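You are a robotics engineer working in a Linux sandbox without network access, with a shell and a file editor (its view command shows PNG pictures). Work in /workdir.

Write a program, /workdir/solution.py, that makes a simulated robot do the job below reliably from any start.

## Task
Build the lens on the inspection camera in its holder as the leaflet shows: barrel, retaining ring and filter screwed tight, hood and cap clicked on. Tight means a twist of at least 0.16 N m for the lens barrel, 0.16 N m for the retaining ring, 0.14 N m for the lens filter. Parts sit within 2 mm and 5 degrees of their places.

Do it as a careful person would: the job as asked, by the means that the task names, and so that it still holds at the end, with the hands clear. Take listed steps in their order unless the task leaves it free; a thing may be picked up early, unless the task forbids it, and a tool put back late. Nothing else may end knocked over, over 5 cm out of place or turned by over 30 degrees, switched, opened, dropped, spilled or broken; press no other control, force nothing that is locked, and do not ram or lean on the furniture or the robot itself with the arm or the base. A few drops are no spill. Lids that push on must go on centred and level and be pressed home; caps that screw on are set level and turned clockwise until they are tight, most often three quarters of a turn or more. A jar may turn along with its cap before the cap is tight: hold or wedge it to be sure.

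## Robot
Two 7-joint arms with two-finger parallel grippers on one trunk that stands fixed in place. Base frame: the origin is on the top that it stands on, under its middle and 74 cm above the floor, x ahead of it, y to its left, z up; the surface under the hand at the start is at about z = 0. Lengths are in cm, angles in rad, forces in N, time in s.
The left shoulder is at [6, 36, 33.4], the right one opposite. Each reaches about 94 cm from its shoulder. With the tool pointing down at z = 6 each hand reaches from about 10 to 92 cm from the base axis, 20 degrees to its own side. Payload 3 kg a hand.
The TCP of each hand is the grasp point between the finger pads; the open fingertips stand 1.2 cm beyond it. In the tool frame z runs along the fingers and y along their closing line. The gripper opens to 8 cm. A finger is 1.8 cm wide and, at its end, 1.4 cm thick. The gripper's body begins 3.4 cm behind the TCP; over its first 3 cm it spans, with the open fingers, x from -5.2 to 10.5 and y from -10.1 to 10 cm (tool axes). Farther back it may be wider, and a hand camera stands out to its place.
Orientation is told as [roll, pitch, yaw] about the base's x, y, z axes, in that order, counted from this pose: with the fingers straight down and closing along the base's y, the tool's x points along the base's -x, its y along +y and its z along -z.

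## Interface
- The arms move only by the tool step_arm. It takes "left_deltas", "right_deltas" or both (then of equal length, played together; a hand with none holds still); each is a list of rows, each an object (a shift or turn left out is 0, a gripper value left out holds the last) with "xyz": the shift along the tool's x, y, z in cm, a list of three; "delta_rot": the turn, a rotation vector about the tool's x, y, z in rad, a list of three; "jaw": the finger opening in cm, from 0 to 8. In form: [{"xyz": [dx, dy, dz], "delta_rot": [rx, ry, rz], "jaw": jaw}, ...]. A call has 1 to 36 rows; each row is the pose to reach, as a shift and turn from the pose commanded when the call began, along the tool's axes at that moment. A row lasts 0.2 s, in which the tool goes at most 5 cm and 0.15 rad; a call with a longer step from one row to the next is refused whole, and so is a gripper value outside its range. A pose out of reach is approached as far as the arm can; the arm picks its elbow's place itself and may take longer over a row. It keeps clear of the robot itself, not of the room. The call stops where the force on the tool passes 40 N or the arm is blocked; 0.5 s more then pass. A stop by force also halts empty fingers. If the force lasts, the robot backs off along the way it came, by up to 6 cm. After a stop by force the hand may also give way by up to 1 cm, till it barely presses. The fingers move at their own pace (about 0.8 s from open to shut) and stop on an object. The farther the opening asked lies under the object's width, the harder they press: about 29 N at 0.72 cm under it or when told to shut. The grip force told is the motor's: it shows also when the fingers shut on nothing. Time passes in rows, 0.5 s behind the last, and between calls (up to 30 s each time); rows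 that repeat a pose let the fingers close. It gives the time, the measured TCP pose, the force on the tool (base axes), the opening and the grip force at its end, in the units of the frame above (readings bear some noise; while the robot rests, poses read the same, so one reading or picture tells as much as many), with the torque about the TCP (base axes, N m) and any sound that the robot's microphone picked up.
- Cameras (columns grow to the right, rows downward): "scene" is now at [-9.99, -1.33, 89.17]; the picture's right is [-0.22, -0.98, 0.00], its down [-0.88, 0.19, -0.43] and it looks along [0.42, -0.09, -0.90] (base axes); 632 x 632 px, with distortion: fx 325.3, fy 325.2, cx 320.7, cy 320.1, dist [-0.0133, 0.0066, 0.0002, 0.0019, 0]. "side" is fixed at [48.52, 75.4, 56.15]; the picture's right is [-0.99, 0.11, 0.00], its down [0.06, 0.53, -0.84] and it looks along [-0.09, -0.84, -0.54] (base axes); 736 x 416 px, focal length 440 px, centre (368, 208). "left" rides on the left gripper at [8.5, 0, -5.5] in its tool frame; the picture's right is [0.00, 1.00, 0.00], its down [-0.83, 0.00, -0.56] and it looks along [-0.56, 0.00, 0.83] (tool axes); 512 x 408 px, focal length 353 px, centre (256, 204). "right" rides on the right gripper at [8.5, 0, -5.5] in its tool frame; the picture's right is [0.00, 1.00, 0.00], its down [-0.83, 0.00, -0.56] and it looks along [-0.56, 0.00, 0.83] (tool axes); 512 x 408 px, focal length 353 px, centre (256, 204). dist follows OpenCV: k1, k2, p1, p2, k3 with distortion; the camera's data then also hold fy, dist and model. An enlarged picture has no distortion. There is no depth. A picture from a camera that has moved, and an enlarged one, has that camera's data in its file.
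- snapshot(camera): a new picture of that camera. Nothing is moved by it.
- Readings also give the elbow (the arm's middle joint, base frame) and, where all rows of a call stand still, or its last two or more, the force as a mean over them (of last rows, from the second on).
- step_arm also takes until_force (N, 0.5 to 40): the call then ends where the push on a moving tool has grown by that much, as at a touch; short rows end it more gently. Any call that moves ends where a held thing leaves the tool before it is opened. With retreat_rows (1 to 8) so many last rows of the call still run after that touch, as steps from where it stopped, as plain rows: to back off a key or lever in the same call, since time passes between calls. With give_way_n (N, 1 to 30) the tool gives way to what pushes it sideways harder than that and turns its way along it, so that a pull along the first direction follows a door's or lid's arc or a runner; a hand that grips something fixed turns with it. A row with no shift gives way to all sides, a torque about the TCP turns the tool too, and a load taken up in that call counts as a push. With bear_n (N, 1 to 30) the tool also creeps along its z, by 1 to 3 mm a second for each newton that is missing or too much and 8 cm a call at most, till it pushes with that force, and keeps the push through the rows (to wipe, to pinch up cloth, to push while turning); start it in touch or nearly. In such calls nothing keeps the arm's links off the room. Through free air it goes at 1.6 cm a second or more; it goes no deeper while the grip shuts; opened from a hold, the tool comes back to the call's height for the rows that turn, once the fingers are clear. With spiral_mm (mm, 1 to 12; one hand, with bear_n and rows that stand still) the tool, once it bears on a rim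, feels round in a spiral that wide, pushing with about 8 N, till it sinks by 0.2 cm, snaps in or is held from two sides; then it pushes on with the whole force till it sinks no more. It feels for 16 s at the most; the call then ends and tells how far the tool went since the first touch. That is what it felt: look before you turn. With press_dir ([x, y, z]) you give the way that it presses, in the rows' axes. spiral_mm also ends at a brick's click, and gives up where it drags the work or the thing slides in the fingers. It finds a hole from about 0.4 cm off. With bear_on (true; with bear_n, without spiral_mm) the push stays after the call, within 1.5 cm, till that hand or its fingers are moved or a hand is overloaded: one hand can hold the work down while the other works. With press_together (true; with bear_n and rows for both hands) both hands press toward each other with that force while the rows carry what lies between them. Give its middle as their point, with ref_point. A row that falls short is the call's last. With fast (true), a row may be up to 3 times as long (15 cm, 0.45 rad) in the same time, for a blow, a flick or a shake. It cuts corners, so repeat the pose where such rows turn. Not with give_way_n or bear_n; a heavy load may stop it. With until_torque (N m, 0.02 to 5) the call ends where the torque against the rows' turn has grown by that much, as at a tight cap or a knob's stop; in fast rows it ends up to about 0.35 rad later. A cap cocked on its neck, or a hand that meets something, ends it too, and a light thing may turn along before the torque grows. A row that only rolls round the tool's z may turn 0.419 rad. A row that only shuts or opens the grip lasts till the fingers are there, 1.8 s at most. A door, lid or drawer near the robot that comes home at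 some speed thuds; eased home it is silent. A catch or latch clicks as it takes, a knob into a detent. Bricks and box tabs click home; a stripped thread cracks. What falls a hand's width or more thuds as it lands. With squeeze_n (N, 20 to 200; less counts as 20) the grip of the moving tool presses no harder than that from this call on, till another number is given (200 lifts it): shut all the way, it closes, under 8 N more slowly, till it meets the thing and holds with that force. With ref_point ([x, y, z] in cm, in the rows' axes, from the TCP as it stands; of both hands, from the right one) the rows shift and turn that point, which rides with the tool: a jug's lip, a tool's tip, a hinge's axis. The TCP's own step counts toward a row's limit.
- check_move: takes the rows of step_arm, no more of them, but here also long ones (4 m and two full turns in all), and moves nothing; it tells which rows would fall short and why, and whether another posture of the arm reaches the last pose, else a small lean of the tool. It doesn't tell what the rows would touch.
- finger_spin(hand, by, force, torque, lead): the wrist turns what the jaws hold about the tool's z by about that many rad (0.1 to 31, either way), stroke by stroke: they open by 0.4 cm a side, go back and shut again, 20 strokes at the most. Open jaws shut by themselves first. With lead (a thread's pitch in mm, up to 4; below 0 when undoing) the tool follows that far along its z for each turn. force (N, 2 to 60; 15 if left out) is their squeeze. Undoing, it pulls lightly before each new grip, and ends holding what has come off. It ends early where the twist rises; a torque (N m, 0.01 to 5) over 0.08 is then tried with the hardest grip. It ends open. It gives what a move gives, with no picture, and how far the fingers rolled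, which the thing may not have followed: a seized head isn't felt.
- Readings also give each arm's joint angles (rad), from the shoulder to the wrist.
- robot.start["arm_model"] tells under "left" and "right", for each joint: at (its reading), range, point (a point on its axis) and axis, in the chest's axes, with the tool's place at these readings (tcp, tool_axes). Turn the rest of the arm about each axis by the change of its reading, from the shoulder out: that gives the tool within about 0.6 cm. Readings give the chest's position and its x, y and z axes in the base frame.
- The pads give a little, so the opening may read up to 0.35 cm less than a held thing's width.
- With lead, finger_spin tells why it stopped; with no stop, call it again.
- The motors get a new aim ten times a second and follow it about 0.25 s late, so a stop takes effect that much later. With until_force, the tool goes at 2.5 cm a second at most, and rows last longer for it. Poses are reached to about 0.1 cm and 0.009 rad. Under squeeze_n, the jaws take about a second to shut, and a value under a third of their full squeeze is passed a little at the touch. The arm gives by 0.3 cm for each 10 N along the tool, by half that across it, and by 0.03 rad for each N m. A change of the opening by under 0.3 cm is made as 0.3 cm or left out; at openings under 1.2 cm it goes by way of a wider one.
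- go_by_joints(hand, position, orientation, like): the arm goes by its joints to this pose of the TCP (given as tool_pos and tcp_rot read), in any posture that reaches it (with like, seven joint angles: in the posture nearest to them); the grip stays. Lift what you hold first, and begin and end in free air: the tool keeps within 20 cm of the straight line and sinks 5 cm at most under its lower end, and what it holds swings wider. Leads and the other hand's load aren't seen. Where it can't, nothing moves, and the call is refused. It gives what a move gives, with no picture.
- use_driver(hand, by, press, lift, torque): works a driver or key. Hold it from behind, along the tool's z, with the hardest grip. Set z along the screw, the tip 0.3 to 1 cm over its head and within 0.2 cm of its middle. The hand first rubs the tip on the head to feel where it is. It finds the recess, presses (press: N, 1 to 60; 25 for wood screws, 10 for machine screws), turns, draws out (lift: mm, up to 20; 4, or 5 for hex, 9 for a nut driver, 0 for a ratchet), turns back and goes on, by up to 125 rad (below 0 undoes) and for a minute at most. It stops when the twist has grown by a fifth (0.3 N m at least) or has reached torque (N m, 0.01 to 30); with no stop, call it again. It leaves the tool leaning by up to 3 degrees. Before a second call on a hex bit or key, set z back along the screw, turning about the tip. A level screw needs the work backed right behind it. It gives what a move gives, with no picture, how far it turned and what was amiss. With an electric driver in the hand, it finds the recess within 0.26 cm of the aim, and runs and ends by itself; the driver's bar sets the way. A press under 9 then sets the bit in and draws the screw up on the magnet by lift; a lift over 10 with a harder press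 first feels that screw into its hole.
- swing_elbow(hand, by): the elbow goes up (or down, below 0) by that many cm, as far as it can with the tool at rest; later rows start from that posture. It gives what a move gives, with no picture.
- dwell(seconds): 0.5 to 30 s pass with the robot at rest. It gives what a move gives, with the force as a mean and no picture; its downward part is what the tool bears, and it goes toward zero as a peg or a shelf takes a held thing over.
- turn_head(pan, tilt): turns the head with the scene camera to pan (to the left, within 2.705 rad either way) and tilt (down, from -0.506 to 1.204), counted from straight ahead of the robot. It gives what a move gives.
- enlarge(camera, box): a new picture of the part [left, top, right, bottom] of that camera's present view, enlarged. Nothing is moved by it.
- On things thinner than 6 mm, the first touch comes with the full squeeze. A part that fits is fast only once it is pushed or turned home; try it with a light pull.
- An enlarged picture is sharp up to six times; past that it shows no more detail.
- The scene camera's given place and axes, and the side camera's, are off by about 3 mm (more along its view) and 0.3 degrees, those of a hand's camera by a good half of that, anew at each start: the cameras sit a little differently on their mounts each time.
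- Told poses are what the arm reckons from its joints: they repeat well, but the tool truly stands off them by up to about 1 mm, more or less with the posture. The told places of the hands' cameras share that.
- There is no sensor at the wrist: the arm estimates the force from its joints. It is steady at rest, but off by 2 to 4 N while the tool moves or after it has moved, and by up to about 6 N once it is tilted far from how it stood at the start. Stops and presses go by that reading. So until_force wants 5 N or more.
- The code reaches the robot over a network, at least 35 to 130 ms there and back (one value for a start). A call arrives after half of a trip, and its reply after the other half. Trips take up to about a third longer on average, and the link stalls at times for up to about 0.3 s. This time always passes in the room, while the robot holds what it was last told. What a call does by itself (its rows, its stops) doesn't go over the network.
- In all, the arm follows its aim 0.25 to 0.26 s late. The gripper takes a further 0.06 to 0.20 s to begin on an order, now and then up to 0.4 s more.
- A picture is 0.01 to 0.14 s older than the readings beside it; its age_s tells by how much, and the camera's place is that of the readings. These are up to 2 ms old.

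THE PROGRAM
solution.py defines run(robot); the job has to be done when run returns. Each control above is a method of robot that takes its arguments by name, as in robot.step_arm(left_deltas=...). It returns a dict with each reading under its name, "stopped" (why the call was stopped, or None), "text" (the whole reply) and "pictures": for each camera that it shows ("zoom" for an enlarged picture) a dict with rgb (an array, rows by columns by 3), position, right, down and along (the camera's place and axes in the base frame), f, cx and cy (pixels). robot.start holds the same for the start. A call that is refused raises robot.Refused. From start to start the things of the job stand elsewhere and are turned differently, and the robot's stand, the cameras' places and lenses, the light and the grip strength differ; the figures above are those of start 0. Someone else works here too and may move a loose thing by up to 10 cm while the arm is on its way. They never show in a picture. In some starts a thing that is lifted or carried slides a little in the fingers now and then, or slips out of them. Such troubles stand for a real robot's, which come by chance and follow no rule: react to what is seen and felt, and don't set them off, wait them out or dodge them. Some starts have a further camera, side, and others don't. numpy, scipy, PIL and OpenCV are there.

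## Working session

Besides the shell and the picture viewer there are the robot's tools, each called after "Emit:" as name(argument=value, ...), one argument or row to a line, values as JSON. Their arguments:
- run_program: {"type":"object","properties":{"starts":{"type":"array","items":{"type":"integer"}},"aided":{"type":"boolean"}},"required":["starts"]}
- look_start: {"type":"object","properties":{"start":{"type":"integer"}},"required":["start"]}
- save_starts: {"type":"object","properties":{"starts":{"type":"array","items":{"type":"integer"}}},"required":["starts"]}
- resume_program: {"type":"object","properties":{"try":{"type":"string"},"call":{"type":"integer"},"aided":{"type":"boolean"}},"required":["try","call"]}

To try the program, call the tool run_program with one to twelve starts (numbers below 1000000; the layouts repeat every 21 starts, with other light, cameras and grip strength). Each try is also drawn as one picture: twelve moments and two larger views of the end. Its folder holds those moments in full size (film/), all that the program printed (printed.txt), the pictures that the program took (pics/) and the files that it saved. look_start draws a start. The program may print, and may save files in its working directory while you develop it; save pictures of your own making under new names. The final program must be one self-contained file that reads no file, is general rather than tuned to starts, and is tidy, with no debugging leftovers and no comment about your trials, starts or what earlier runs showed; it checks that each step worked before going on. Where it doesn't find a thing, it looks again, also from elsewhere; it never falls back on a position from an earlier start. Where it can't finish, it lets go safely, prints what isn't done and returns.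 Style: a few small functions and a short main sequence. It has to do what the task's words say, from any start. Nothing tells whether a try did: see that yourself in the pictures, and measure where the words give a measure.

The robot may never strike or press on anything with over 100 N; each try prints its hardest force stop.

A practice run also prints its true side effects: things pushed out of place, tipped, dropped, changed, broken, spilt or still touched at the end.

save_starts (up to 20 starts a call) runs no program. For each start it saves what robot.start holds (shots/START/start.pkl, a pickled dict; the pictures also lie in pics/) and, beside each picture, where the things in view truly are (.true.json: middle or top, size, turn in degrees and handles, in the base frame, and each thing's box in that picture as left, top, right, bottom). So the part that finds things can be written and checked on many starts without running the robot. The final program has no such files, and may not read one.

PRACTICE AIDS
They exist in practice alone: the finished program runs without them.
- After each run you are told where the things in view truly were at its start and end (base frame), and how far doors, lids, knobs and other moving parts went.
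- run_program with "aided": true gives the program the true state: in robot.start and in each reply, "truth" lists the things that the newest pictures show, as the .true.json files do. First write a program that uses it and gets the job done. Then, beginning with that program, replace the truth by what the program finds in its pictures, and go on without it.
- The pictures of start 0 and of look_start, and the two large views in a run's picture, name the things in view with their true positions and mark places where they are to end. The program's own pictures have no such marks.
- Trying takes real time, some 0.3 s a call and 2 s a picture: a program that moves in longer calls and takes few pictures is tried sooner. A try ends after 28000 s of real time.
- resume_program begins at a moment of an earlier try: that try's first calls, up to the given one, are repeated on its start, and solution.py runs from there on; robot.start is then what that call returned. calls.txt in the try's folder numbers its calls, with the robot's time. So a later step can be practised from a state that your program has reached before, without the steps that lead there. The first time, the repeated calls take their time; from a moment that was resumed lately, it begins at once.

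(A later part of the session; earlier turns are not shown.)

```bash
cd /workdir && ls -la . src dev && wc -l src/*.py && cat src/a_head.py src/b_parts.py
```

```text
.:
total 108
drwxr-xr-x 11 agent agent  4096 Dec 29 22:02 .
drwxr-xr-x 22 root  root   4096 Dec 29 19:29 ..
drwxr-xr-x  2 agent agent  4096 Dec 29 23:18 __pycache__
drwxr-xr-x  2 agent agent  4096 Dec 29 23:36 dev
drwxr-xr-x  4 agent agent  4096 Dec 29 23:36 old
drwxr-xr-x  2 agent agent  4096 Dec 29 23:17 out
drwxr-xr-x  2 agent agent  4096 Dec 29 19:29 pics
drwxr-xr-x 77 agent agent  4096 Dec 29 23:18 runs
drwxr-xr-x 23 agent agent  4096 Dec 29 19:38 shots
-rw-r--r--  1 agent agent 64873 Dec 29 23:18 solution.py
drwxr-xr-x  2 agent agent  4096 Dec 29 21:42 src
drwxr-xr-x  3 agent agent  4096 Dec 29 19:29 start0

dev:
total 91580
drwxr-xr-x  2 agent agent     4096 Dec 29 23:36 .
drwxr-xr-x 11 agent agent     4096 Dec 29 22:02 ..
-rw-r--r--  1 agent agent     2231 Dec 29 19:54 cal0.py
-rw-r--r--  1 agent agent     1083 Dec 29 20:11 data.py
-rw-r--r--  1 agent agent     3255 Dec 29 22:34 devhead.py
-rw-r--r--  1 agent agent     1189 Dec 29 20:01 e1.py
-rw-r--r--  1 agent agent     1096 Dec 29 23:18 e10.py
-rw-r--r--  1 agent agent      795 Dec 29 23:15 e11.py
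-rw-r--r--  1 agent agent      785 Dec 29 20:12 e2.py
-rw-r--r--  1 agent agent      535 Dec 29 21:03 e3.py
-rw-r--r--  1 agent agent     2503 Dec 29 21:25 e4.py
-rw-r--r--  1 agent agent      707 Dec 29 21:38 e5.py
-rw-r--r--  1 agent agent      937 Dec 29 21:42 e6.py
-rw-r--r--  1 agent agent     1183 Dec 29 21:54 e7.py
-rw-r--r--  1 agent agent      940 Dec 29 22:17 e8.py
-rw-r--r--  1 agent agent      702 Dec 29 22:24 e9.py
-rw-r--r--  1 agent agent     1505 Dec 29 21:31 fake.py
-rw-r--r--  1 agent agent     3425 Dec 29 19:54 fit0.py
-rw-r--r--  1 agent agent    40846 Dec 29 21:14 lay.pkl
-rw-r--r--  1 agent agent     1603 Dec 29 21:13 lay.py
-rw-r--r--  1 agent agent     2545 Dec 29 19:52 lib0.py
-rwxr-xr-x  1 agent agent      132 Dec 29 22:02 mk.sh
-rw-r--r--  1 agent agent      663 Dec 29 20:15 mkD.py
-rw-r--r--  1 agent agent      770 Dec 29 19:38 mont.py
-rw-r--r--  1 agent agent      969 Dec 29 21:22 notes.py
-rw-r--r--  1 agent agent      707 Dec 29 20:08 orth0.py
-rw-r--r--  1 agent agent      444 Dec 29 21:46 r1.py
-rw-r--r--  1 agent agent      522 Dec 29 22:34 r2.py
-rw-r--r--  1 agent agent     1299 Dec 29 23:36 refit.py
-rw-r--r--  1 agent agent     1086 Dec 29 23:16 sect.py
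-rw-r--r--  1 agent agent     4387 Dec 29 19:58 shape0.py
-rw-r--r--  1 agent agent     2420 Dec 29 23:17 shape1.py
-rw-r--r--  1 agent agent      334 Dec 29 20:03 showD.py
-rw-r--r--  1 agent agent    14893 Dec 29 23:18 state.pkl
-rw-r--r--  1 agent agent    13093 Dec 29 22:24 state_barrel.pkl
-rw-r--r--  1 agent agent      998 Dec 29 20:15 t1.py
-rw-r--r--  1 agent agent      813 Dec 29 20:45 t10.py
-rw-r--r--  1 agent agent      565 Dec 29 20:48 t11.py
-rw-r--r--  1 agent agent     1612 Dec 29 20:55 t12.py
-rw-r--r--  1 agent agent     1246 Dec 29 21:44 t13.py
-rw-r--r--  1 agent agent      462 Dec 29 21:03 t14.py
-rw-r--r--  1 agent agent      390 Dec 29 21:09 t15.py
-rw-r--r--  1 agent agent     1148 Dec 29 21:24 t16.py
-rw-r--r--  1 agent agent      905 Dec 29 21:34 t17.py
-rw-r--r--  1 agent agent      405 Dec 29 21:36 t18.py
-rw-r--r--  1 agent agent      695 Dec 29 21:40 t19.py
-rw-r--r--  1 agent agent      334 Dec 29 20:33 t2.py
-rw-r--r--  1 agent agent      570 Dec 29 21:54 t20.py
-rw-r--r--  1 agent agent     1150 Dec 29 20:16 t3.py
-rw-r--r--  1 agent agent      669 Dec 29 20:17 t4.py
-rw-r--r--  1 agent agent     1042 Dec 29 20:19 t5.py
-rw-r--r--  1 agent agent      455 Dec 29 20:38 t6.py
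-rw-r--r--  1 agent agent     1377 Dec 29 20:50 t7.py
-rw-r--r--  1 agent agent      600 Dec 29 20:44 t8.py
-rw-r--r--  1 agent agent     1527 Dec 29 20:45 t9.py
-rw-r--r--  1 agent agent    53673 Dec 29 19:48 truth.pkl
-rw-r--r--  1 agent agent      226 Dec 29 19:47 util.py
-rw-r--r--  1 agent agent 93423835 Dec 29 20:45 zooms.pkl

src:
total 88
drwxr-xr-x  2 agent agent  4096 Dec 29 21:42 .
drwxr-xr-x 11 agent agent  4096 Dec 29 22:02 ..
-rw-r--r--  1 agent agent  1778 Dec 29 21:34 a_head.py
-rw-r--r--  1 agent agent  4652 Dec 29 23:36 b_parts.py
-rw-r--r--  1 agent agent 10405 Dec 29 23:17 c_vision.py
-rw-r--r--  1 agent agent  8808 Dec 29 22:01 d_bench.py
-rw-r--r--  1 agent agent 13095 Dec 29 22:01 e_arm.py
-rw-r--r--  1 agent agent  8379 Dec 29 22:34 f_plan.py
-rw-r--r--  1 agent agent 13416 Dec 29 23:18 g_job.py
   71 src/a_head.py
   96 src/b_parts.py
  195 src/c_vision.py
  165 src/d_bench.py
  274 src/e_arm.py
  136 src/f_plan.py
  259 src/g_job.py
 1196 total
"""Builds the lens on the inspection camera, part by part in the leaflet's order.

Lengths are in cm and angles in rad, in the base frame. Every part is a solid of revolution: it is
found and measured by fitting the outline of its cross-section to the hand cameras' pictures.
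"""
import heapq
import itertools
import math
from dataclasses import dataclass, replace
from functools import cached_property

import cv2
import numpy as np
from scipy.ndimage import maximum_filter
from scipy.optimize import least_squares, linear_sum_assignment
from scipy.spatial.transform import Rotation

UP = np.array([0.0, 0.0, 1.0])
deg = math.radians


class Trouble(Exception):
    """A step did not work."""


# ---------------------------------------------------------------- geometry

def unit(v):
    v = np.asarray(v, float)
    return v / (np.linalg.norm(v, axis=-1, keepdims=True) + 1e-12)


def turn(rotvec):
    return cv2.Rodrigues(np.asarray(rotvec, float))[0]


def rotvec(R):
    return Rotation.from_matrix(R).as_rotvec()


def heading(yaw):
    return np.array([math.cos(yaw), math.sin(yaw), 0.0])


def tool_axes(yaw, tilt=0.0):
    """Fingers down and closing level; a positive tilt lifts the hand's camera side."""
    return turn(yaw * UP) @ turn([0, tilt, 0]) @ np.diag([-1.0, 1.0, -1.0])


def yaw_of(R):
    return math.atan2(-R[0, 1], R[1, 1])


def axes_about(axis):
    x = unit(np.cross([0, 1, 0] if abs(axis[1]) < 0.9 else [1, 0, 0], axis))
    return np.stack([x, np.cross(axis, x), axis], 1)


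def grid(*values):
    return np.stack(np.meshgrid(*values, indexing="ij"), -1).reshape(-1, len(values))


def span(reach, step):
    n = math.ceil(reach / step)
    return np.arange(-n, n + 1) * step


def apart(a, b):
    return math.hypot(a[0] - b[0], a[1] - b[1])




# ---------------------------------------------------------------- the parts

@dataclass(eq=False)
class Part:
    name: str
    profile: list                   # the cross-section's corners (radius, height), anticlockwise
    colour: tuple
    seat: float = 0.0               # height of its foot once built in
    grip: float = 0.6               # height of the fingertips over its foot
    joint: str = "set"              # or "screw" or "click"
    patch: tuple = None             # radius, height and colour of a second colour on it
    bands: tuple = ()               # radius and height of the circles at which its colour changes
    foot: np.ndarray = None
    axis: np.ndarray = None
    among: tuple = ()               # other parts that may hide some of it

    def __post_init__(self):
        self.profile = np.array(self.profile, float)
        self.radius, self.height = self.profile.max(0)

    @property
    def middle(self):
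        return self.foot + self.axis * self.height / 2

    @property
    def top(self):
        return self.foot + self.axis * self.height

    @property
    def depth(self):
        """How far under its middle its lowest point is."""
        r, z = self.profile.T
        return max(r * math.hypot(*self.axis[:2]) + (self.height / 2 - z) * self.axis[2])

    def at(self, foot, axis=UP):
        return replace(self, foot=foot, axis=axis)

    def turned(self, axis):
        return self.at(self.middle - axis * self.height / 2, axis)

    def centred(self):
        """As the closing fingers leave it, in the tool's frame."""
        return self.at(self.foot * [1, 0, 1], unit(self.axis * [1, 0, 1]))

    def move_to(self, seen):
        self.foot, self.axis = (seen.foot, seen.axis) if seen else (None, None)

    def lying(self, yaw):
        """Its axis when it lies on its side."""
        return min((unit(heading(yaw) + slope * UP) for slope in span(0.06, 0.015)), key=lambda a: self.at(UP, a).depth)

    def settled(self, axis):
        """The axis nearest to this one with which it rests on the bench."""
        return np.sign(axis[2]) * UP if abs(axis[2]) > 0.7 else self.lying(math.atan2(axis[1], axis[0]))

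    def resting(self, place, axis=UP):
        return self.at(place + self.at(place, axis).depth * UP - axis * self.height / 2, axis)


def cell(height, bore):
    return [(bore, 0), (1.1, 0), (1.2, 0.1), (1.2, 0.4), (1.65, 0.4), (1.7, 0.45), (1.7, height - 0.05),
            (1.65, height), (1.33, height), (1.24, height - 0.09), (1.24, height - 0.45), (bore, height - 0.45)]


def ring(height, *band):
    return [(2.1, 0), (2.35, 0), *band, (2.35, height - 0.04), (2.31, height), (2.14, height), (2.1, height - 0.04)]


BLACK, SILVER = (26, 26, 26), (175, 175, 175)
MOUNT = Part("camera's mount", [(0, 0), (1.75, 0), (1.75, 0.54), (1.69, 0.6), (1.32, 0.6), (1.24, 0.52), (1.24, 0.1), (0, 0.1)],
             SILVER, 4.6, patch=(3.3, -2.4, (170, 135, 75)))
PARTS = [
    Part("rear lens cell", cell(1.4, 0), (125, 29, 23), 4.8),
    Part("short spacer", cell(1.2, 0.95), (150, 115, 35), 5.8),
    Part("second lens cell", cell(1.6, 0), (38, 80, 155), 6.6),
    Part("aperture stop", cell(1.3, 0.38), BLACK, 7.8),
    Part("third lens cell", cell(1.4, 0), (34, 110, 54), 8.7),
    Part("long spacer", cell(1.8, 0.95), SILVER, 9.7),
    Part("front lens cell", cell(1.6, 0), (105, 58, 128), 11.1),
    Part("lens barrel", [(1.8, 0), (2.39, 0), (2.39, 0.84), (2.33, 0.9), (2.05, 0.9), (2.05, 8.13), (1.98, 8.2), (1.79, 8.2)],
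         BLACK, 4.4, 6.0, "screw", (2.05, 7.8, SILVER), [(2.05, 7.43), (2.05, 8.11)]),
    Part("iris ring", ring(1.4, (2.4, 0.08), (2.4, 0.58), (2.35, 0.6)), BLACK, 5.3, 0.7),
    Part("scale ring", ring(1.2), SILVER, 6.7, 0.5),
    Part("focus ring", ring(3.6, (2.41, 0.3), (2.41, 3.3), (2.35, 3.32)), BLACK, 7.9, 1.8),
    Part("retaining ring", [(2.1, 0), (2.35, 0), (2.39, 0.57), (2.39, 1.32), (2.33, 1.41), (2.05, 1.41), (2.05, 1.92), (1.97, 2),
                            (1.68, 2), (1.68, 1.45), (1.4, 1.45), (1.4, 1), (2.1, 1)],
         (190, 105, 22), 11.7, 0.5, "screw", None, [(2.05, 1.46), (2.05, 1.9)]),
    Part("lens filter", [(2.1, 0), (2.35, 0), (2.39, 0.1), (2.39, 0.82), (2.33, 0.9), (2.03, 0.9), (2.03, 1.4), (1.8, 1.4),
                         (1.8, 1.02), (0, 1.02), (0, 0.6), (2.1, 0.6)], SILVER, 13.14, 0.25, "screw"),
    Part("lens hood", [(2.09, 0), (2.4, 0), (2.4, 0.7), (2.7, 1.3), (2.7, 2.6), (2.52, 2.6), (2.52, 1.3), (2.09, 0.7)],
         BLACK, 14.05, 1.4, "click"),
    Part("dust cap", [(0, 0), (2.47, 0), (2.47, 0.5), (2.69, 0.5), (2.69, 1.2), (2.6, 1.3), (0, 1.3)],
         (205, 168, 48), 16.17, 0.7, "click"),
]
```

```bash
cd /workdir && cat src/c_vision.py
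```

```text
# ---------------------------------------------------------------- pictures

def sample(image, pixels):
    """The image's values at these pixels."""
    flat = pixels.reshape(-1, 2).astype(np.float32) - 0.5
    padded = np.pad(flat, ((0, 512 - len(flat) % 512), (0, 0))).reshape(-1, 512, 2)
    values = cv2.remap(image, padded, None, cv2.INTER_LINEAR, borderMode=cv2.BORDER_REPLICATE)
    return values.reshape(-1, 3)[:len(flat)].reshape(*pixels.shape[:-1], 3)


def edge_field(image, blur, faint):
    """Per pixel: the edge's direction as a vector of twice its angle, and its strength, from 0 to 1."""
    gx, gy = (cv2.Sobel(image, -1, *d, scale=1 / 8) for d in ((1, 0), (0, 1)))
    field = np.stack([gx * gx - gy * gy, 2 * gx * gy, gx * gx + gy * gy], -1).sum(2)
    field = cv2.GaussianBlur(field, (0, 0), blur)
    return field / (field[..., 2:] + faint ** 2)


@dataclass
class Picture:
    position: np.ndarray
    axes: np.ndarray                # columns: right, down, along
    f: float
    centre: tuple
    rgb: np.ndarray = None

    @cached_property
    def tones(self):
        return cv2.GaussianBlur(np.log(self.rgb.astype(np.float32) + 25), (0, 0), 0.7)

    @cached_property
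    def edges(self):
        return edge_field(self.tones, 0.5, 0.06)

    def corrected(self, error):
        """The picture with its camera shifted and turned along its own axes."""
        return replace(self, position=self.position + self.axes @ error[:3], axes=self.axes @ turn(error[3:]))

    def reduced(self, by):
        rgb = cv2.resize(self.rgb, None, fx=by, fy=by, interpolation=cv2.INTER_AREA)
        return replace(self, f=self.f * by, centre=np.multiply(self.centre, by), rgb=rgb)

    def project(self, points):
        local = (points - self.position) @ self.axes
        return self.f * local[..., :2] / np.maximum(local[..., 2:], 0.1) + self.centre

    def scale(self, point):
        """Pixels per cm there."""
        return self.f / max((point - self.position) @ self.axes[:, 2], 0.1)

    def shows(self, points):
        """Which points lie in the picture and not behind the open fingers."""
        pixels = self.project(points)
        across, down = np.moveaxis((pixels - self.centre) / self.f, -1, 0)
        inside = (pixels > 2).all(-1) & (pixels < np.array(self.rgb.shape[1::-1]) - 2).all(-1)
        return inside & ((down < 0.27) | (abs(across) < 0.37))

    def colours(self, points):
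        """The tones at these points; not a number where they are not seen."""
        return np.where(self.shows(points)[..., None], sample(self.tones, self.project(points)), np.nan)

    def normals(self, points, tangents):
        along = unit(self.project(points + 0.01 * tangents) - self.project(points))
        return along[:, ::-1] * [1, -1]

    def support(self, points, tangents, shifts):
        """How well a line's points lie on edges of their direction, for each shift of the line."""
        nx, ny = self.normals(points, tangents).T
        field = sample(self.edges, self.project(points + shifts[:, None]))
        return (field[..., 0] * (nx * nx - ny * ny) + field[..., 1] * 2 * nx * ny).mean(1)

    def nearest_edges(self, points, tangents, reach):
        """For each point of a line: the edge's pixel beside it, the normal there and a weight."""
        pixels, normals = self.project(points), self.normals(points, tangents)
        steps = span(reach + 1, 0.5)
        rays = pixels[:, None] + steps[:, None] * normals[:, None]
        tones = np.mean([sample(self.tones, rays + k * normals[:, None, ::-1] * [1, -1]) for k in range(-2, 3)], 0)
        rise = np.linalg.norm(tones[:, 2:] - tones[:, :-2], axis=2)
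        before, here, after, steps = rise[:, :-2], rise[:, 1:-1], rise[:, 2:], steps[2:-2]
        peaks = (here > before) & (here >= after)
        best = np.arange(len(points)), np.argmax(peaks * np.sqrt(here) * np.exp(-(steps / reach) ** 2), 1)
        fine = (before - after) / np.minimum(before - 2 * here + after, -1e-9)
        offsets = steps[best[1]] + 0.25 * np.clip(fine[best], -1, 1)
        return pixels + offsets[:, None] * normals, normals, peaks[best] * np.minimum(here[best] / 0.06, 1)


# ---------------------------------------------------------------- seeing a part

def facets(part):
    """The cross-section's sides and their outward normals."""
    sides = np.roll(part.profile, -1, 0) - part.profile
    return sides, unit(sides[:, ::-1] * [1, -1])


def revolve(part, sections, angles):
    """Vectors (radius, height) of the cross-section turned about the part's axis."""
    local = np.stack([sections[:, 0] * np.cos(angles), sections[:, 0] * np.sin(angles), sections[:, 1]], 1)
    return local @ axes_about(part.axis).T


def unhidden(part, points, eye):
    """Which points neither the part nor those around it hide."""
    rays = points[:, None] + unit(eye - points)[:, None] * np.linspace(0.2, 3, 50)[:, None] ** 2
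    seen = np.ones(len(points), bool)
    for solid in (part, *part.among):
        body = np.zeros((900, 300), np.uint8)
        cv2.fillPoly(body, [np.round(solid.profile * 100).astype(np.int32) + [0, 5]], 1)
        x, y, z = np.moveaxis((rays - solid.foot) @ axes_about(solid.axis) * 100, -1, 0)
        cells = np.clip(z + 5.5, 0, 899).astype(int), np.minimum(np.hypot(x, y) + 0.5, 299).astype(int)
        seen &= ~cv2.erode(body, np.ones((3, 3)))[cells].any(1)
    return seen


def outline(part, eye, n):
    """Points and tangents of the part's contours as seen from there, n to a circle."""
    sides, normals = facets(part)
    x, y, z = (eye - part.foot) @ axes_about(part.axis)
    angles = np.linspace(0, math.tau, n, endpoint=False)
    lines = [(r, h, a, 1, 0, a + math.pi / 2) for r, h in part.bands for a in angles]
    for (r, h), side, before, normal in zip(part.profile, sides, np.roll(normals, 1, 0), normals):
        sight = np.stack([x * np.cos(angles) + y * np.sin(angles) - r, np.full(n, z - h)], 1)
        if r > 0 and before[0] * normal[1] > before[1] * normal[0]:
            lines += [(r, h, a, 1, 0, a + math.pi / 2) for a in angles[(sight @ before) * (sight @ normal) < 0]]
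        grazing = (normal[0] * r + normal[1] * (h - z)) / (normal[0] * math.hypot(x, y) + 1e-9)
        if normal[0] > 0.5 and abs(grazing) < 1:
            count = int(np.linalg.norm(side) * n / 12)
            for k, way in itertools.product(range(count), (1, -1)):
                a = math.atan2(y, x) + way * math.acos(grazing)
                lines.append((*((r, h) + side * (k + 0.5) / count), a, *unit(side), a))
    lines = np.array(lines)
    points, tangents = part.foot + revolve(part, lines[:, :2], lines[:, 2]), revolve(part, lines[:, 3:5], lines[:, 5])
    seen = unhidden(part, points, eye)
    return points[seen], tangents[seen]


def colour_match(part, picture):
    """How like the part's colours the picture is where the part would be, from 0 to 1."""
    sides, normals = facets(part)
    skin = np.array([(*(corner + side * k), *normal) for corner, side, normal in zip(part.profile, sides, normals)
                     for k in np.linspace(0, 1, round(np.linalg.norm(side) / 0.2) + 2)[1:-1]])
    skin, angles = np.repeat(skin, 16, 0), np.tile(np.arange(16) * math.tau / 16, len(skin))
    upward = (revolve(part, skin[:, 2:], angles)[:, 2] > 0.85) & (skin[:, 0] > 0.65 * part.radius)
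    areas = [(part.foot + revolve(part, skin[upward, :2], angles[upward]), part.colour)]
    if part.patch:
        areas.append((part.foot + revolve(part, np.tile(part.patch[:2], (16, 1)), angles[:16]), part.patch[2]))
    match = 1.0
    for points, colour in areas:
        points = points[unhidden(part, points, picture.position) & picture.shows(points)]
        if len(points):
            gain, paler = grid(np.geomspace(0.4, 2, 16), [-0.08, 0, 0.12]).T[..., None]
            shades = np.log(np.clip(gain * (colour + paler * (max(colour) - np.array(colour))), 0, 255) + 25)
            misses = np.linalg.norm(sample(picture.tones, picture.project(points))[:, None] - shades, axis=2).min(1)
            match /= 1 + (np.quantile(misses, 0.4) / 0.27) ** 4
    return match


def search(part, picture, shifts):
    """The part at the best of these shifts, and how well its outline lies on edges there."""
    fit = picture.support(*outline(part, picture.position, 32), shifts)
    return part.at(part.foot + shifts[fit.argmax()], part.axis), fit.max()


def refine(part, picture, rise=0.001, lean=0.001, reaches=(0.2, 0.1, 0.05)):
    """The part fitted to the picture's edges, free to rise and lean by about so much, and how well it fits."""
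    slack = np.array([0.3, 0.3, rise, lean, lean, 0.1])
    scale = picture.scale(part.middle)
    blur = max(0.8, 0.02 * scale)
    for reach in reaches:
        points, tangents = outline(part, picture.position, 100)
        edges, normals, weights = picture.nearest_edges(points, tangents, max(reach * scale, 2))
        weights *= ((edges > 3) & (edges < np.array(picture.rgb.shape[1::-1]) - 3)).all(1)
        miss = ((picture.project(points) - edges) * normals).sum(1) / blur
        pull = np.stack([((picture.project(points + d) - picture.project(points)) * normals).sum(1)
                         for d in np.eye(3) * 0.001], 1) / (0.001 * blur)
        J = np.hstack([pull, np.cross(points - part.middle, pull)]) * slack
        step = np.zeros(6)
        for tolerance in np.geomspace(max(reach * scale / blur / 2, 1), 1, 6):
            weighted = J.T * weights / (1 + ((miss + J @ step) / tolerance) ** 2) ** 2 / 10
            step = -np.linalg.solve(weighted @ J + np.eye(6), weighted @ miss)
        axis = turn(step[3:] * slack[3:]) @ part.axis
        part = part.at(part.middle + step[:3] * slack[:3] - axis * part.height / 2, axis)
    return part, np.mean(weights * np.exp(-(miss + J @ step) ** 2))


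def recognise(guesses, picture, shifts, **freedom):
    """The best of these guesses at a part's pose fitted to the picture, and a score from 0 to 1."""
    coarse = picture.reduced(min(1, 13 / picture.scale(guesses[0].middle)))
    best = guesses[0], 0.0
    for guess, fit in sorted((search(guess, coarse, shifts) for guess in guesses), key=lambda found: -found[1])[:4]:
        if fit > 0.2 and colour_match(guess, picture) > 0.1:
            guess, fit = refine(guess, picture, **freedom)
            best = max(best, (guess, fit * colour_match(guess, picture)), key=lambda found: found[1])
    return best
```

```bash
cd /workdir && cat src/d_bench.py src/e_arm.py
```

```text
# ---------------------------------------------------------------- the bench

@dataclass
class Block:
    """A box whose edges along its z are rounded; with no width it is a cylinder."""
    middle: np.ndarray
    axes: np.ndarray
    half: tuple
    rounding: float = 0.0

    def distance(self, points):
        x, y, z = np.moveaxis(abs((points - self.middle) @ self.axes) - self.half, -1, 0)
        side = np.hypot(np.maximum(x, 0), np.maximum(y, 0)) + np.minimum(np.maximum(x, y), 0) - self.rounding
        return np.hypot(np.maximum(side, 0), np.maximum(z, 0)) + np.minimum(np.maximum(side, z), 0)


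def upright(x, y, yaw, half_x, half_y, top, rounding=0.0):
    return Block(np.array([x, y, 0]), turn(yaw * UP), (half_x, half_y, top), rounding)


def body(part):
    return Block(part.middle, axes_about(part.axis), (0, 0, part.height / 2), part.radius)


BENCH_WIDTH = 120.0
TRAY_FLOOR, TRAY_RIM, RIM_WIDTH = 0.8, 1.7, 1.3
LEAFLET_WIDTH, LEAFLET_LENGTH, LEAFLET_LEAN, LEAFLET_DEPTH = 42.0, 29.7, deg(26.5), 19.3
PIXEL = 0.2                                 # of views from the top


def top_view(z):
    xs, ys = np.arange(-4, 72, PIXEL), np.arange(-76, 76, PIXEL)
    return grid(xs, ys, [z]).reshape(len(xs), len(ys), 3)


def find_limits(pictures):
    """How far the bench's top goes to the right and to the left, from the change of colour at both its edges."""
    xs, shifts, evidence = np.arange(4, 63, 1.0), span(17, 0.25), 0
    for edge in (-BENCH_WIDTH / 2, BENCH_WIDTH / 2):
        points = grid(xs, shifts + edge, [0]).reshape(len(xs), len(shifts), 3)
        steps = np.ma.masked_invalid([p.colours(points + [0, 1, 0]) - p.colours(points - [0, 1, 0]) for p in pictures])
        steps = np.linalg.norm(np.ma.median(np.ma.median(steps, 0), 0).filled(0), axis=1)
        evidence += np.convolve(steps / steps.max(), np.ones(7), "same")
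    return shifts[evidence.argmax()] + np.array([-1, 1]) * (BENCH_WIDTH / 2 - 0.6)


def find_leaflet(pictures):
    """The middle of its lower edge and its heading, from the paper's bright border."""
    up = np.array([math.sin(LEAFLET_LEAN), 0, math.cos(LEAFLET_LEAN)])
    border = [([0, y, 0], -up) for y in np.linspace(-0.47, 0.47, 16) * LEAFLET_WIDTH]
    border += [(s * up + [0, way * LEAFLET_WIDTH / 2, 0], [0, way, 0]) for s in range(1, 16, 2) for way in (1, -1)]
    points, outward = np.moveaxis(np.array(border), 1, 0)
    best, reach = np.array([48.0, 0.0, 0.0]), np.array([16, 28, 0.25])
    for step in (1.0, 0.2):
        poses = best + grid(span(reach[0], step), span(reach[1], step), span(reach[2], step / 20))
        turned = Rotation.from_rotvec(poses[:, 2:] * UP).as_matrix().transpose(0, 2, 1)
        inside, outside = ((points + way * step * outward) @ turned + poses[:, None] * [1, 1, 0] for way in (-1, 1))
        rise = sum(np.nan_to_num(np.clip((p.colours(inside) - p.colours(outside))[..., 0], -0.3, 0.3)) for p in pictures)
        best, reach = poses[rise.sum(1).argmax()], np.array([1.2, 1.2, 0.06])
    return best


def find_trays(pictures, limits):
    """The outer rectangles of the reddish trays."""
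    points = top_view(TRAY_RIM)
    redness = np.fmin.reduce([picture.colours(points) @ [1, -1, 0] for picture in pictures])
    mask = (redness > 0.3) & (limits[0] < points[..., 1]) & (points[..., 1] < limits[1])
    trays = []
    for contour in cv2.findContours(mask.astype(np.uint8), cv2.RETR_EXTERNAL, cv2.CHAIN_APPROX_NONE)[0]:
        if cv2.contourArea(contour) * PIXEL ** 2 > 150:
            rim = points[contour[:, 0, 1], contour[:, 0, 0]]
            middle, size, yaw = cv2.minAreaRect(rim[:, :2].astype(np.float32))
            fit = least_squares(lambda v: upright(*v, 99).distance(rim) + PIXEL / 2,
                                [*middle, deg(yaw), size[0] / 2, size[1] / 2], loss="cauchy", f_scale=0.15)
            trays.append(upright(*fit.x, TRAY_RIM))
    return trays


def find_spots(picture):
    """Places where edges of all directions lie close together."""
    points = top_view(1.5)
    tones = picture.colours(points)
    seen = cv2.erode(np.isfinite(tones[..., 0]).astype(np.uint8), np.ones((7, 7)))
    field = cv2.GaussianBlur(edge_field(np.nan_to_num(tones), 0.7, 0.15) * seen[..., None], (0, 0), 1.8 / PIXEL)
    busy = field[..., 2] - np.hypot(field[..., 0], field[..., 1])
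    peaks = (busy == maximum_filter(busy, 15)) & (busy > 0.06) & (cv2.erode(seen, np.ones((29, 29))) > 0)
    return points[peaks][np.argsort(-busy[peaks])]


class Bench:
    """What stands where."""

    def __init__(self):
        self.parts = [replace(part) for part in PARTS]
        self.mount, self.built, self.trays = replace(MOUNT), [], []
        self.limits = [-52.0, 52.0]
        self.fixtures = [upright(-3, 0, 0, 0, 0, 16, 8.5), upright(-8, 0, 0, 3, 0, 90, 5.5)]
        for y in (-36, 36):
            self.fixtures += [upright(6, y, 0, 0, 0, 28, 10.1), upright(-1, y, 0, 6, 2, 9, 7.5)]
        self.leaflet = [upright(90, 0, 0, 48, 200, 27)]

    def learn(self, pictures):
        self.limits = find_limits(pictures)
        self.trays = find_trays(pictures, self.limits)
        x, y, yaw = find_leaflet(pictures)
        axes = turn(yaw * UP) @ turn([0, LEAFLET_LEAN, 0])
        self.leaflet = [Block([x, y, 0] + axes[:, 0] * 6.5, axes, (7, LEAFLET_WIDTH / 2 + 0.5, LEAFLET_LENGTH + 0.5)),
                        upright(x + LEAFLET_DEPTH + 20, 0, 0, 20, 200, 200)]

    def floor(self, points):
        """The points moved onto the mat or the tray under them."""
        points = points * [1, 1, 0]
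        within = sum((tray.distance(points) < -RIM_WIDTH / 2 for tray in self.trays), 0 * points[..., 0])
        return points + np.multiply.outer(within * TRAY_FLOOR, UP)

    def furniture(self):
        wall, next_bench = upright(0, self.limits[0] - 20, 0, 200, 20, 200), upright(0, self.limits[1] + 22, 0, 200, 20, 12)
        return [*self.fixtures, *self.leaflet, wall, next_bench]

    def obstacles(self, but=()):
        blocks = self.furniture()
        for tray, way in itertools.product(self.trays, (1, -1)):
            for along in np.eye(3)[:2]:
                middle = tray.middle + tray.axes @ (way * along * tray.half - way * along * RIM_WIDTH / 2)
                blocks.append(Block(middle, tray.axes, np.where(along, RIM_WIDTH / 2, tray.half)))
        if self.mount.foot is not None and self.mount not in but:
            lens = max(part.top[2] for part in (self.mount, *self.built))
            blocks += [upright(*self.mount.foot[:2], 0, 0, 0, top, r) for r, top in ((6.3, 0.8), (4.7, 2.3), (3.6, 5.2), (3, lens))]
        return blocks + [body(part) for part in self.loose() if part.foot is not None and part not in but]

    def clearance(self, balls, but=(), above=0.12):
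        """How far balls (x, y, z, radius) stay from everything, as the least over their last axis."""
        points, radii = balls[..., :3], balls[..., 3]
        middle = points.reshape(-1, 3).mean(0)
        near = (np.linalg.norm(points - middle, axis=-1) + radii).max() + 2
        free = np.min([block.distance(points) for block in self.obstacles(but) if block.distance(middle) < near] + [radii + 2], 0)
        return (np.where(points[..., 2] - radii < self.floor(points)[..., 2] + above, -1, free) - radii).min(-1)

    def loose(self):
        return [part for part in self.parts if part not in self.built]

    def guess(self, part, spot, picture, reach, tumbled=False):
        """The part as it best fits the picture around this spot, and how well it does."""
        axes = [UP, -UP] if tumbled else [UP]
        if tumbled or part.height > 2 * part.radius:
            axes += [part.lying(yaw) for yaw in np.arange(36) * deg(10)]
        spot, steps = spot * [1, 1, 0], span(reach, 0.15)
        shifts = self.floor(spot + grid(steps, steps, [0])) - spot
        if part is self.mount:
            shifts[:, 2] = part.seat
        return recognise([part.resting(spot, axis) for axis in axes], picture, shifts)

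    def assign(self, sightings):
        """Gives each loose part one of the places where something was seen, so that all together fit best."""
        parts, places, best = self.loose(), [], {}
        for part, seen, score in sorted(sightings, key=lambda sighting: -sighting[2]):
            if score > 0.15 and apart(seen.middle, self.mount.foot) > 5:
                k = next((k for k, place in enumerate(places) if place.distance(seen.middle) < 0.7), len(places))
                places[k:k + 1] = places[k:k + 1] or [body(seen)]
                best.setdefault((part, k), (seen, score))
        scores = [[best.get((part, k), (None, 0))[1] for k in range(len(places) + len(parts))] for part in parts]
        for part, k in zip(parts, linear_sum_assignment(scores, maximize=True)[1]):
            part.move_to(best.get((part, k), [None])[0])


# ---------------------------------------------------------------- arms

CAMERA_PLACE = np.array([8.5, 0.0, -5.5])
CAMERA_AXES = turn([0, -0.5974, 0]) @ np.array([[0.0, -1.0, 0.0], [1.0, 0.0, 0.0], [0.0, 0.0, 1.0]])
TIP = 1.2                                   # the fingertips' end beyond the TCP
PALM = 3.4                                  # the gripper's body behind it
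ELBOW, WRIST = 2, 4                         # the joints that swing the elbow aside and turn the wrist about the forearm
KINDS = np.array([(ELBOW, 0), (ELBOW, 1.5), (ELBOW, -1.5), (WRIST, 2.6), (WRIST, -2.6), (WRIST, 2), (WRIST, -2)])


def hand_balls(jaw):
    """Points of the hand in the tool's frame, each with the room that it needs."""
    fingers = [(x, way * (jaw / 2 + y * thick), z, 0) for x in (-0.9, 0, 0.9) for y in (0, 0.5, 1) for way in (1, -1)
               for z, thick in ((TIP, 1.4), (0, 1.45), (-1, 1.8), (-2.2, 2.4))]
    body = [(x, y, z, 0.5) for x, z in ((-2.1, -3.8), (2.1, -3.8), (-2.8, -8), (2.8, -8)) for y in np.linspace(-9.8, 9.8, 11)]
    boxes = [(x, y, z, 0.45) for x, front in ((-4.95, -5), (7, -5.8), (10.1, -5.9)) for y in (-1.8, 1.8) for z in (front, -9.3)]
    return np.array([*fingers, *body, *boxes, (5, 0, -7, 2.2), (0, 7, -13, 3.5), (0, -7, -13, 3.5)])


def placed(balls, poses):
    """The tool's balls at each of these poses."""
    p, R = (np.array(values) for values in zip(*poses))
    return np.dstack([p[:, None] + balls[:, :3] @ R.transpose(0, 2, 1), np.tile(balls[:, 3], (len(p), 1))])


def line(start, end, step=3.0):
    """Poses after start up to end, on a straight line."""
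    (p0, R0), (p, R) = start, end
    w = rotvec(R0.T @ R)
    n = math.ceil(max(np.linalg.norm(p - p0) / step, np.linalg.norm(w) / 0.14, 1))
    return [(p0 + (p - p0) * k / n, R0 @ turn(w * k / n)) for k in range(1, n + 1)]


def divided(postures, step):
    """The postures after the first, with as many between them as keeps each joint's steps so small."""
    return np.concatenate([np.linspace(a, b, math.ceil(abs(b - a).max() / step + 1e-6) + 1)[1:]
                           for a, b in zip(postures, postures[1:])])


def raised(pose, by):
    return pose[0] + by * UP, pose[1]


class Linkage:
    """An arm's kinematics; postures are rows of joint angles, not a number where there is none."""

    def __init__(self, start, name):
        self.side = 1 if name == "left" else -1
        self.model = {key: np.array(value) for key, value in start["arm_model"][name].items()}
        self.chest = np.array(start["chest position"])
        self.shoulder = self.model["point"][0] + self.chest

    def bearing(self, p):
        return math.atan2(p[1] - self.shoulder[1], p[0] - self.shoulder[0])

    def facing(self, p, twist=0.0):
        """The tool's axes, fingers down, at p; with no twist the camera is on the shoulder's side."""
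        return tool_axes(self.bearing(p) + self.side * twist)

    def twist(self, p, R):
        return math.remainder(self.side * (yaw_of(R) - self.bearing(p)), math.tau)

    def chain(self, postures):
        """The joints' places and axes and the tool's poses."""
        turns = (postures - self.model["at"]).T[..., None] * self.model["axis"][:, None]
        turns = Rotation.from_rotvec(turns.reshape(-1, 3)).as_matrix().reshape(7, -1, 3, 3)
        R, t, places, axes = np.tile(np.eye(3), (len(postures), 1, 1)), self.chest, [], []
        for axis, place, step in zip(self.model["axis"], self.model["point"], turns):
            places.append(R @ place + t)
            axes.append(R @ axis)
            R = R @ step
            t = places[-1] - R @ place
        return np.array(places), np.array(axes), R @ self.model["tcp"] + t, R @ self.model["tool_axes"].T

    def poses(self, postures):
        return list(zip(*self.chain(postures)[2:]))

    def solve(self, p, R, postures, fixed=-1):
        """The postures near these that reach the pose while the fixed joint stays."""
        free = np.arange(7) != np.reshape(fixed, (-1, 1, 1))
        for _ in range(20):
            places, axes, tcp, tool = self.chain(postures)
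            error = np.hstack([(p - tcp) / 100, rotvec(R @ tool.transpose(0, 2, 1))])[..., None]
            there = np.linalg.norm(error, axis=1) < 0.002
            if there.all():
                break
            J = np.dstack([np.cross(axes, tcp - places) / 100, axes]).transpose(1, 2, 0) * free
            step = (J.transpose(0, 2, 1) @ np.linalg.solve(J @ J.transpose(0, 2, 1) + 1e-4 * np.eye(6), error))[..., 0]
            step *= ~there / np.maximum(1, 2 * abs(step).max(1, keepdims=True))
            postures = np.clip(postures + step, *(self.model["range"] + [0.04, -0.04]).T)
        return np.where(there, postures, np.nan)

    def postures(self, path):
        """For each kind of posture that can follow the path, its postures along it: the elbow up, or the wrist turned."""
        (p, R), (fixed, wrist) = path[0], KINDS.T
        first, middle = -self.side * self.bearing(p - 21 * R[:, 2]), self.model["range"][6].mean()
        last = (self.side * yaw_of(R) + first - wrist - middle + math.pi) % math.tau + middle - math.pi
        seeds = np.column_stack(np.broadcast_arrays(first, 0.2, 0, 2.6, wrist, 0.3, last))
        result = self.solve(p, R, seeds, fixed)[:, None]
        for pose in path[1:]:
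            result = result[np.isfinite(result[:, -1, 0])]
            if len(result):
                result = np.hstack([result, self.solve(*pose, result[:, -1])[:, None]])
        return result[np.isfinite(result[:, -1, 0])]

    def ladder(self, posture):
        """Ever higher postures over this one, farther out where the arm cannot fold so far."""
        rungs = [posture]
        for rise in (3, 4, 5, 7, 10):
            (p, R), = self.poses(rungs[-1][None])
            outward = np.outer(np.arange(0, 12, 2), heading(self.bearing(p)))
            higher = self.solve(p + rise * UP + outward, R, np.tile(rungs[-1], (6, 1)), WRIST if abs(posture[WRIST]) > 1.8 else ELBOW)
            rungs += list(higher[np.isfinite(higher[:, 0])][:1])
        return rungs[1:]

    def link_balls(self, postures):
        """Balls that hold the arm from its elbow to the hand."""
        places, axes, tcp, R = self.chain(postures)
        elbow, wrist, forearm, inward, along = places[3], places[4], -self.side * axes[4], -self.side * axes[5], R[..., 2]
        return np.stack([np.column_stack([middle, np.full(len(tcp), radius)]) for middle, radius in (
            (elbow + 5.5 * axes[3], 6), (elbow - 5.5 * axes[3], 6), (wrist - 34 * forearm, 6), (wrist - 25 * forearm, 6),
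            (wrist - 14 * forearm + 7 * inward, 5), (wrist + 7.5 * inward, 6), (wrist, 5.7),
            (tcp - 13 * along, 5), (tcp - 19 * along, 5.5), (tcp - 25 * along, 5.5))], 1)


class Arm(Linkage):
    """One arm with its gripper and hand camera."""

    def __init__(self, robot, name, readings):
        super().__init__(robot.start, name)
        self.robot, self.name, self.readings = robot, name, readings
        self.camera_error = np.zeros(6)
        self.mount = None                   # the mount's top by this arm's reckoning
        self.offsets = [np.zeros(3)]
        self.aim = self.pose()
        self.load = None                    # what it holds, posed in the tool's frame
        p = self.shoulder * [1, 1, 0] + ([40, 14, 37] if name == "left" else [43, 3, 37])
        self.home = p, self.facing(p)

    def read(self, what):
        return np.array(self.readings[f"{self.name}_{what}"])

    def pose(self):
        R = Rotation.from_euler("xyz", self.read("tcp_rot")).as_matrix() @ tool_axes(0)
        return self.read("tool_pos") + np.median(self.offsets[-5:], 0), R

    def call(self, control, **arguments):
        reply = getattr(self.robot, control)(**arguments)
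        self.readings.update(reply)
        return reply

    # -- pictures

    def picture(self, point=None, radius=None):
        """The whole view, or the enlarged surroundings of a point."""
        if point is None:
            told = self.robot.snapshot(camera=self.name)["pictures"][self.name]
        else:
            view = self.view(*self.pose())
            half = np.clip(view.scale(point) * radius, 20, 204) * np.array([512 / 408, 1])
            middle = np.clip(view.project(point), half, [512, 408] - half)
            box = [int(round(v)) for v in (*(middle - half), *(middle + half))]
            told = self.robot.enlarge(camera=self.name, box=box)["pictures"]["zoom"]
        axes = np.stack([told["right"], told["down"], told["along"]], 1)
        tcp = told["position"] - axes @ CAMERA_AXES.T @ CAMERA_PLACE
        self.offsets.append(tcp - self.read("tool_pos"))
        picture = Picture(np.array(told["position"]), axes, told["f"], (told["cx"], told["cy"]), told["rgb"])
        return picture.corrected(self.camera_error)

    def view(self, p, R):
        """The camera as it would stand at this pose of the tool."""
        return Picture(p + R @ CAMERA_PLACE, R @ CAMERA_AXES, 353.0, (256, 204)).corrected(self.camera_error)

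    # -- moves

    def rows(self, path):
        p0, R0 = self.aim
        return [{"xyz": list(R0.T @ (p - p0)), "delta_rot": list(rotvec(R0.T @ R))} for p, R in path]

    def objections(self, path):
        return self.robot.check_move(**{f"{self.name}_deltas": self.rows(path)})["text"]

    def follow(self, path, step=4.5, jaw=None, **options):
        """Goes along a path; returns why it was stopped, if it was."""
        dense = [pose for start, end in zip([self.aim, *path], path) for pose in line(start, end, step)]
        for first in range(0, len(dense), 36):
            part = dense[first:first + 36]
            rows = self.rows(part)
            if jaw is not None:
                rows[0]["jaw"] = jaw
            stopped = self.call("step_arm", **{f"{self.name}_deltas": rows}, **options)["stopped"]
            self.settle(None if stopped else part[-1])
            if stopped:
                return stopped
        return None

    def settle(self, aim=None):
        """Keeps track of the commanded pose, which the measured one follows only roughly."""
        p, R = self.pose()
        if aim is None or np.linalg.norm(p - aim[0]) > 0.3:
            self.aim = p, R
        else:
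            self.aim = aim[0] + 0.3 * (p - aim[0]), turn(0.3 * rotvec(R @ aim[1].T)) @ aim[1]

    def go(self, path, **options):
        """Goes along a path through free air and checks that it arrived."""
        stopped = self.follow(path, **options)
        if stopped or np.linalg.norm(self.pose()[0] - path[-1][0]) > 1:
            raise Trouble(f"the {self.name} hand did not arrive: {stopped or 'out of reach'}")

    def swing(self, postures, goal):
        """Goes by its joints through these postures to the goal, in shorter legs where long ones are refused.
        Returns whether it got there."""
        legs = list(divided(postures, 1.2))
        while legs:
            p, R = self.poses(legs[0][None])[0] if legs[1:] else goal
            angles = Rotation.from_matrix(R @ tool_axes(0).T).as_euler("xyz")
            try:
                reply = self.call("go_by_joints", hand=self.name, position=list(p), orientation=list(angles), like=list(legs[0]))
            except self.robot.Refused:
                log("  refused", p, legs[0])  #dev
                left = legs[0] - self.read("joint angles")
                if abs(left).max() < 0.3:
                    return False
                legs.insert(0, legs[0] - left / 2)
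                continue
            self.settle((p, R))
            if reply["stopped"]:
                raise Trouble(f"the {self.name} arm was stopped: {reply['stopped']}")
            legs.pop(0)
        return True

    def home_in(self, pose):
        """Takes up what the arm fell short of a pose."""
        for _ in range(3):
            miss = (pose[0] - self.pose()[0]) * [1, 1, 0]
            log("  miss", miss * 10)  #dev
            if np.linalg.norm(miss) < 0.03:
                break
            self.go([(self.aim[0] + miss, pose[1])])

    def rise(self, by, **options):
        self.go([raised(self.aim, by)], step=2, **options)

    def grip(self, jaw, **options):
        self.follow([self.aim], jaw=jaw, **options)

    # -- the load

    def holds(self, part):
        return 2 * part.radius - 1 < self.read("finger_gap") < 2 * part.radius + 0.2

    def release(self, jaw):
        self.load = None
        self.grip(jaw)

    def hold(self, part):
        """Notes where the part sits in the hand."""
        p, R = self.pose()
        self.load = part.at(R.T @ (part.foot - p), R.T @ part.axis)

    def carried(self):
        p, R = self.pose()
        return self.load.at(p + R @ self.load.foot, R @ self.load.axis)

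    def bringing(self, foot, R):
        """The tool's pose with these axes that brings the load's foot there."""
        return foot - R @ self.load.foot, R

    def righted(self, R, axis=UP):
        """The axes nearest to R that give the load this axis."""
        return Rotation.align_vectors([axis], [R @ self.load.axis])[0].as_matrix() @ R
```

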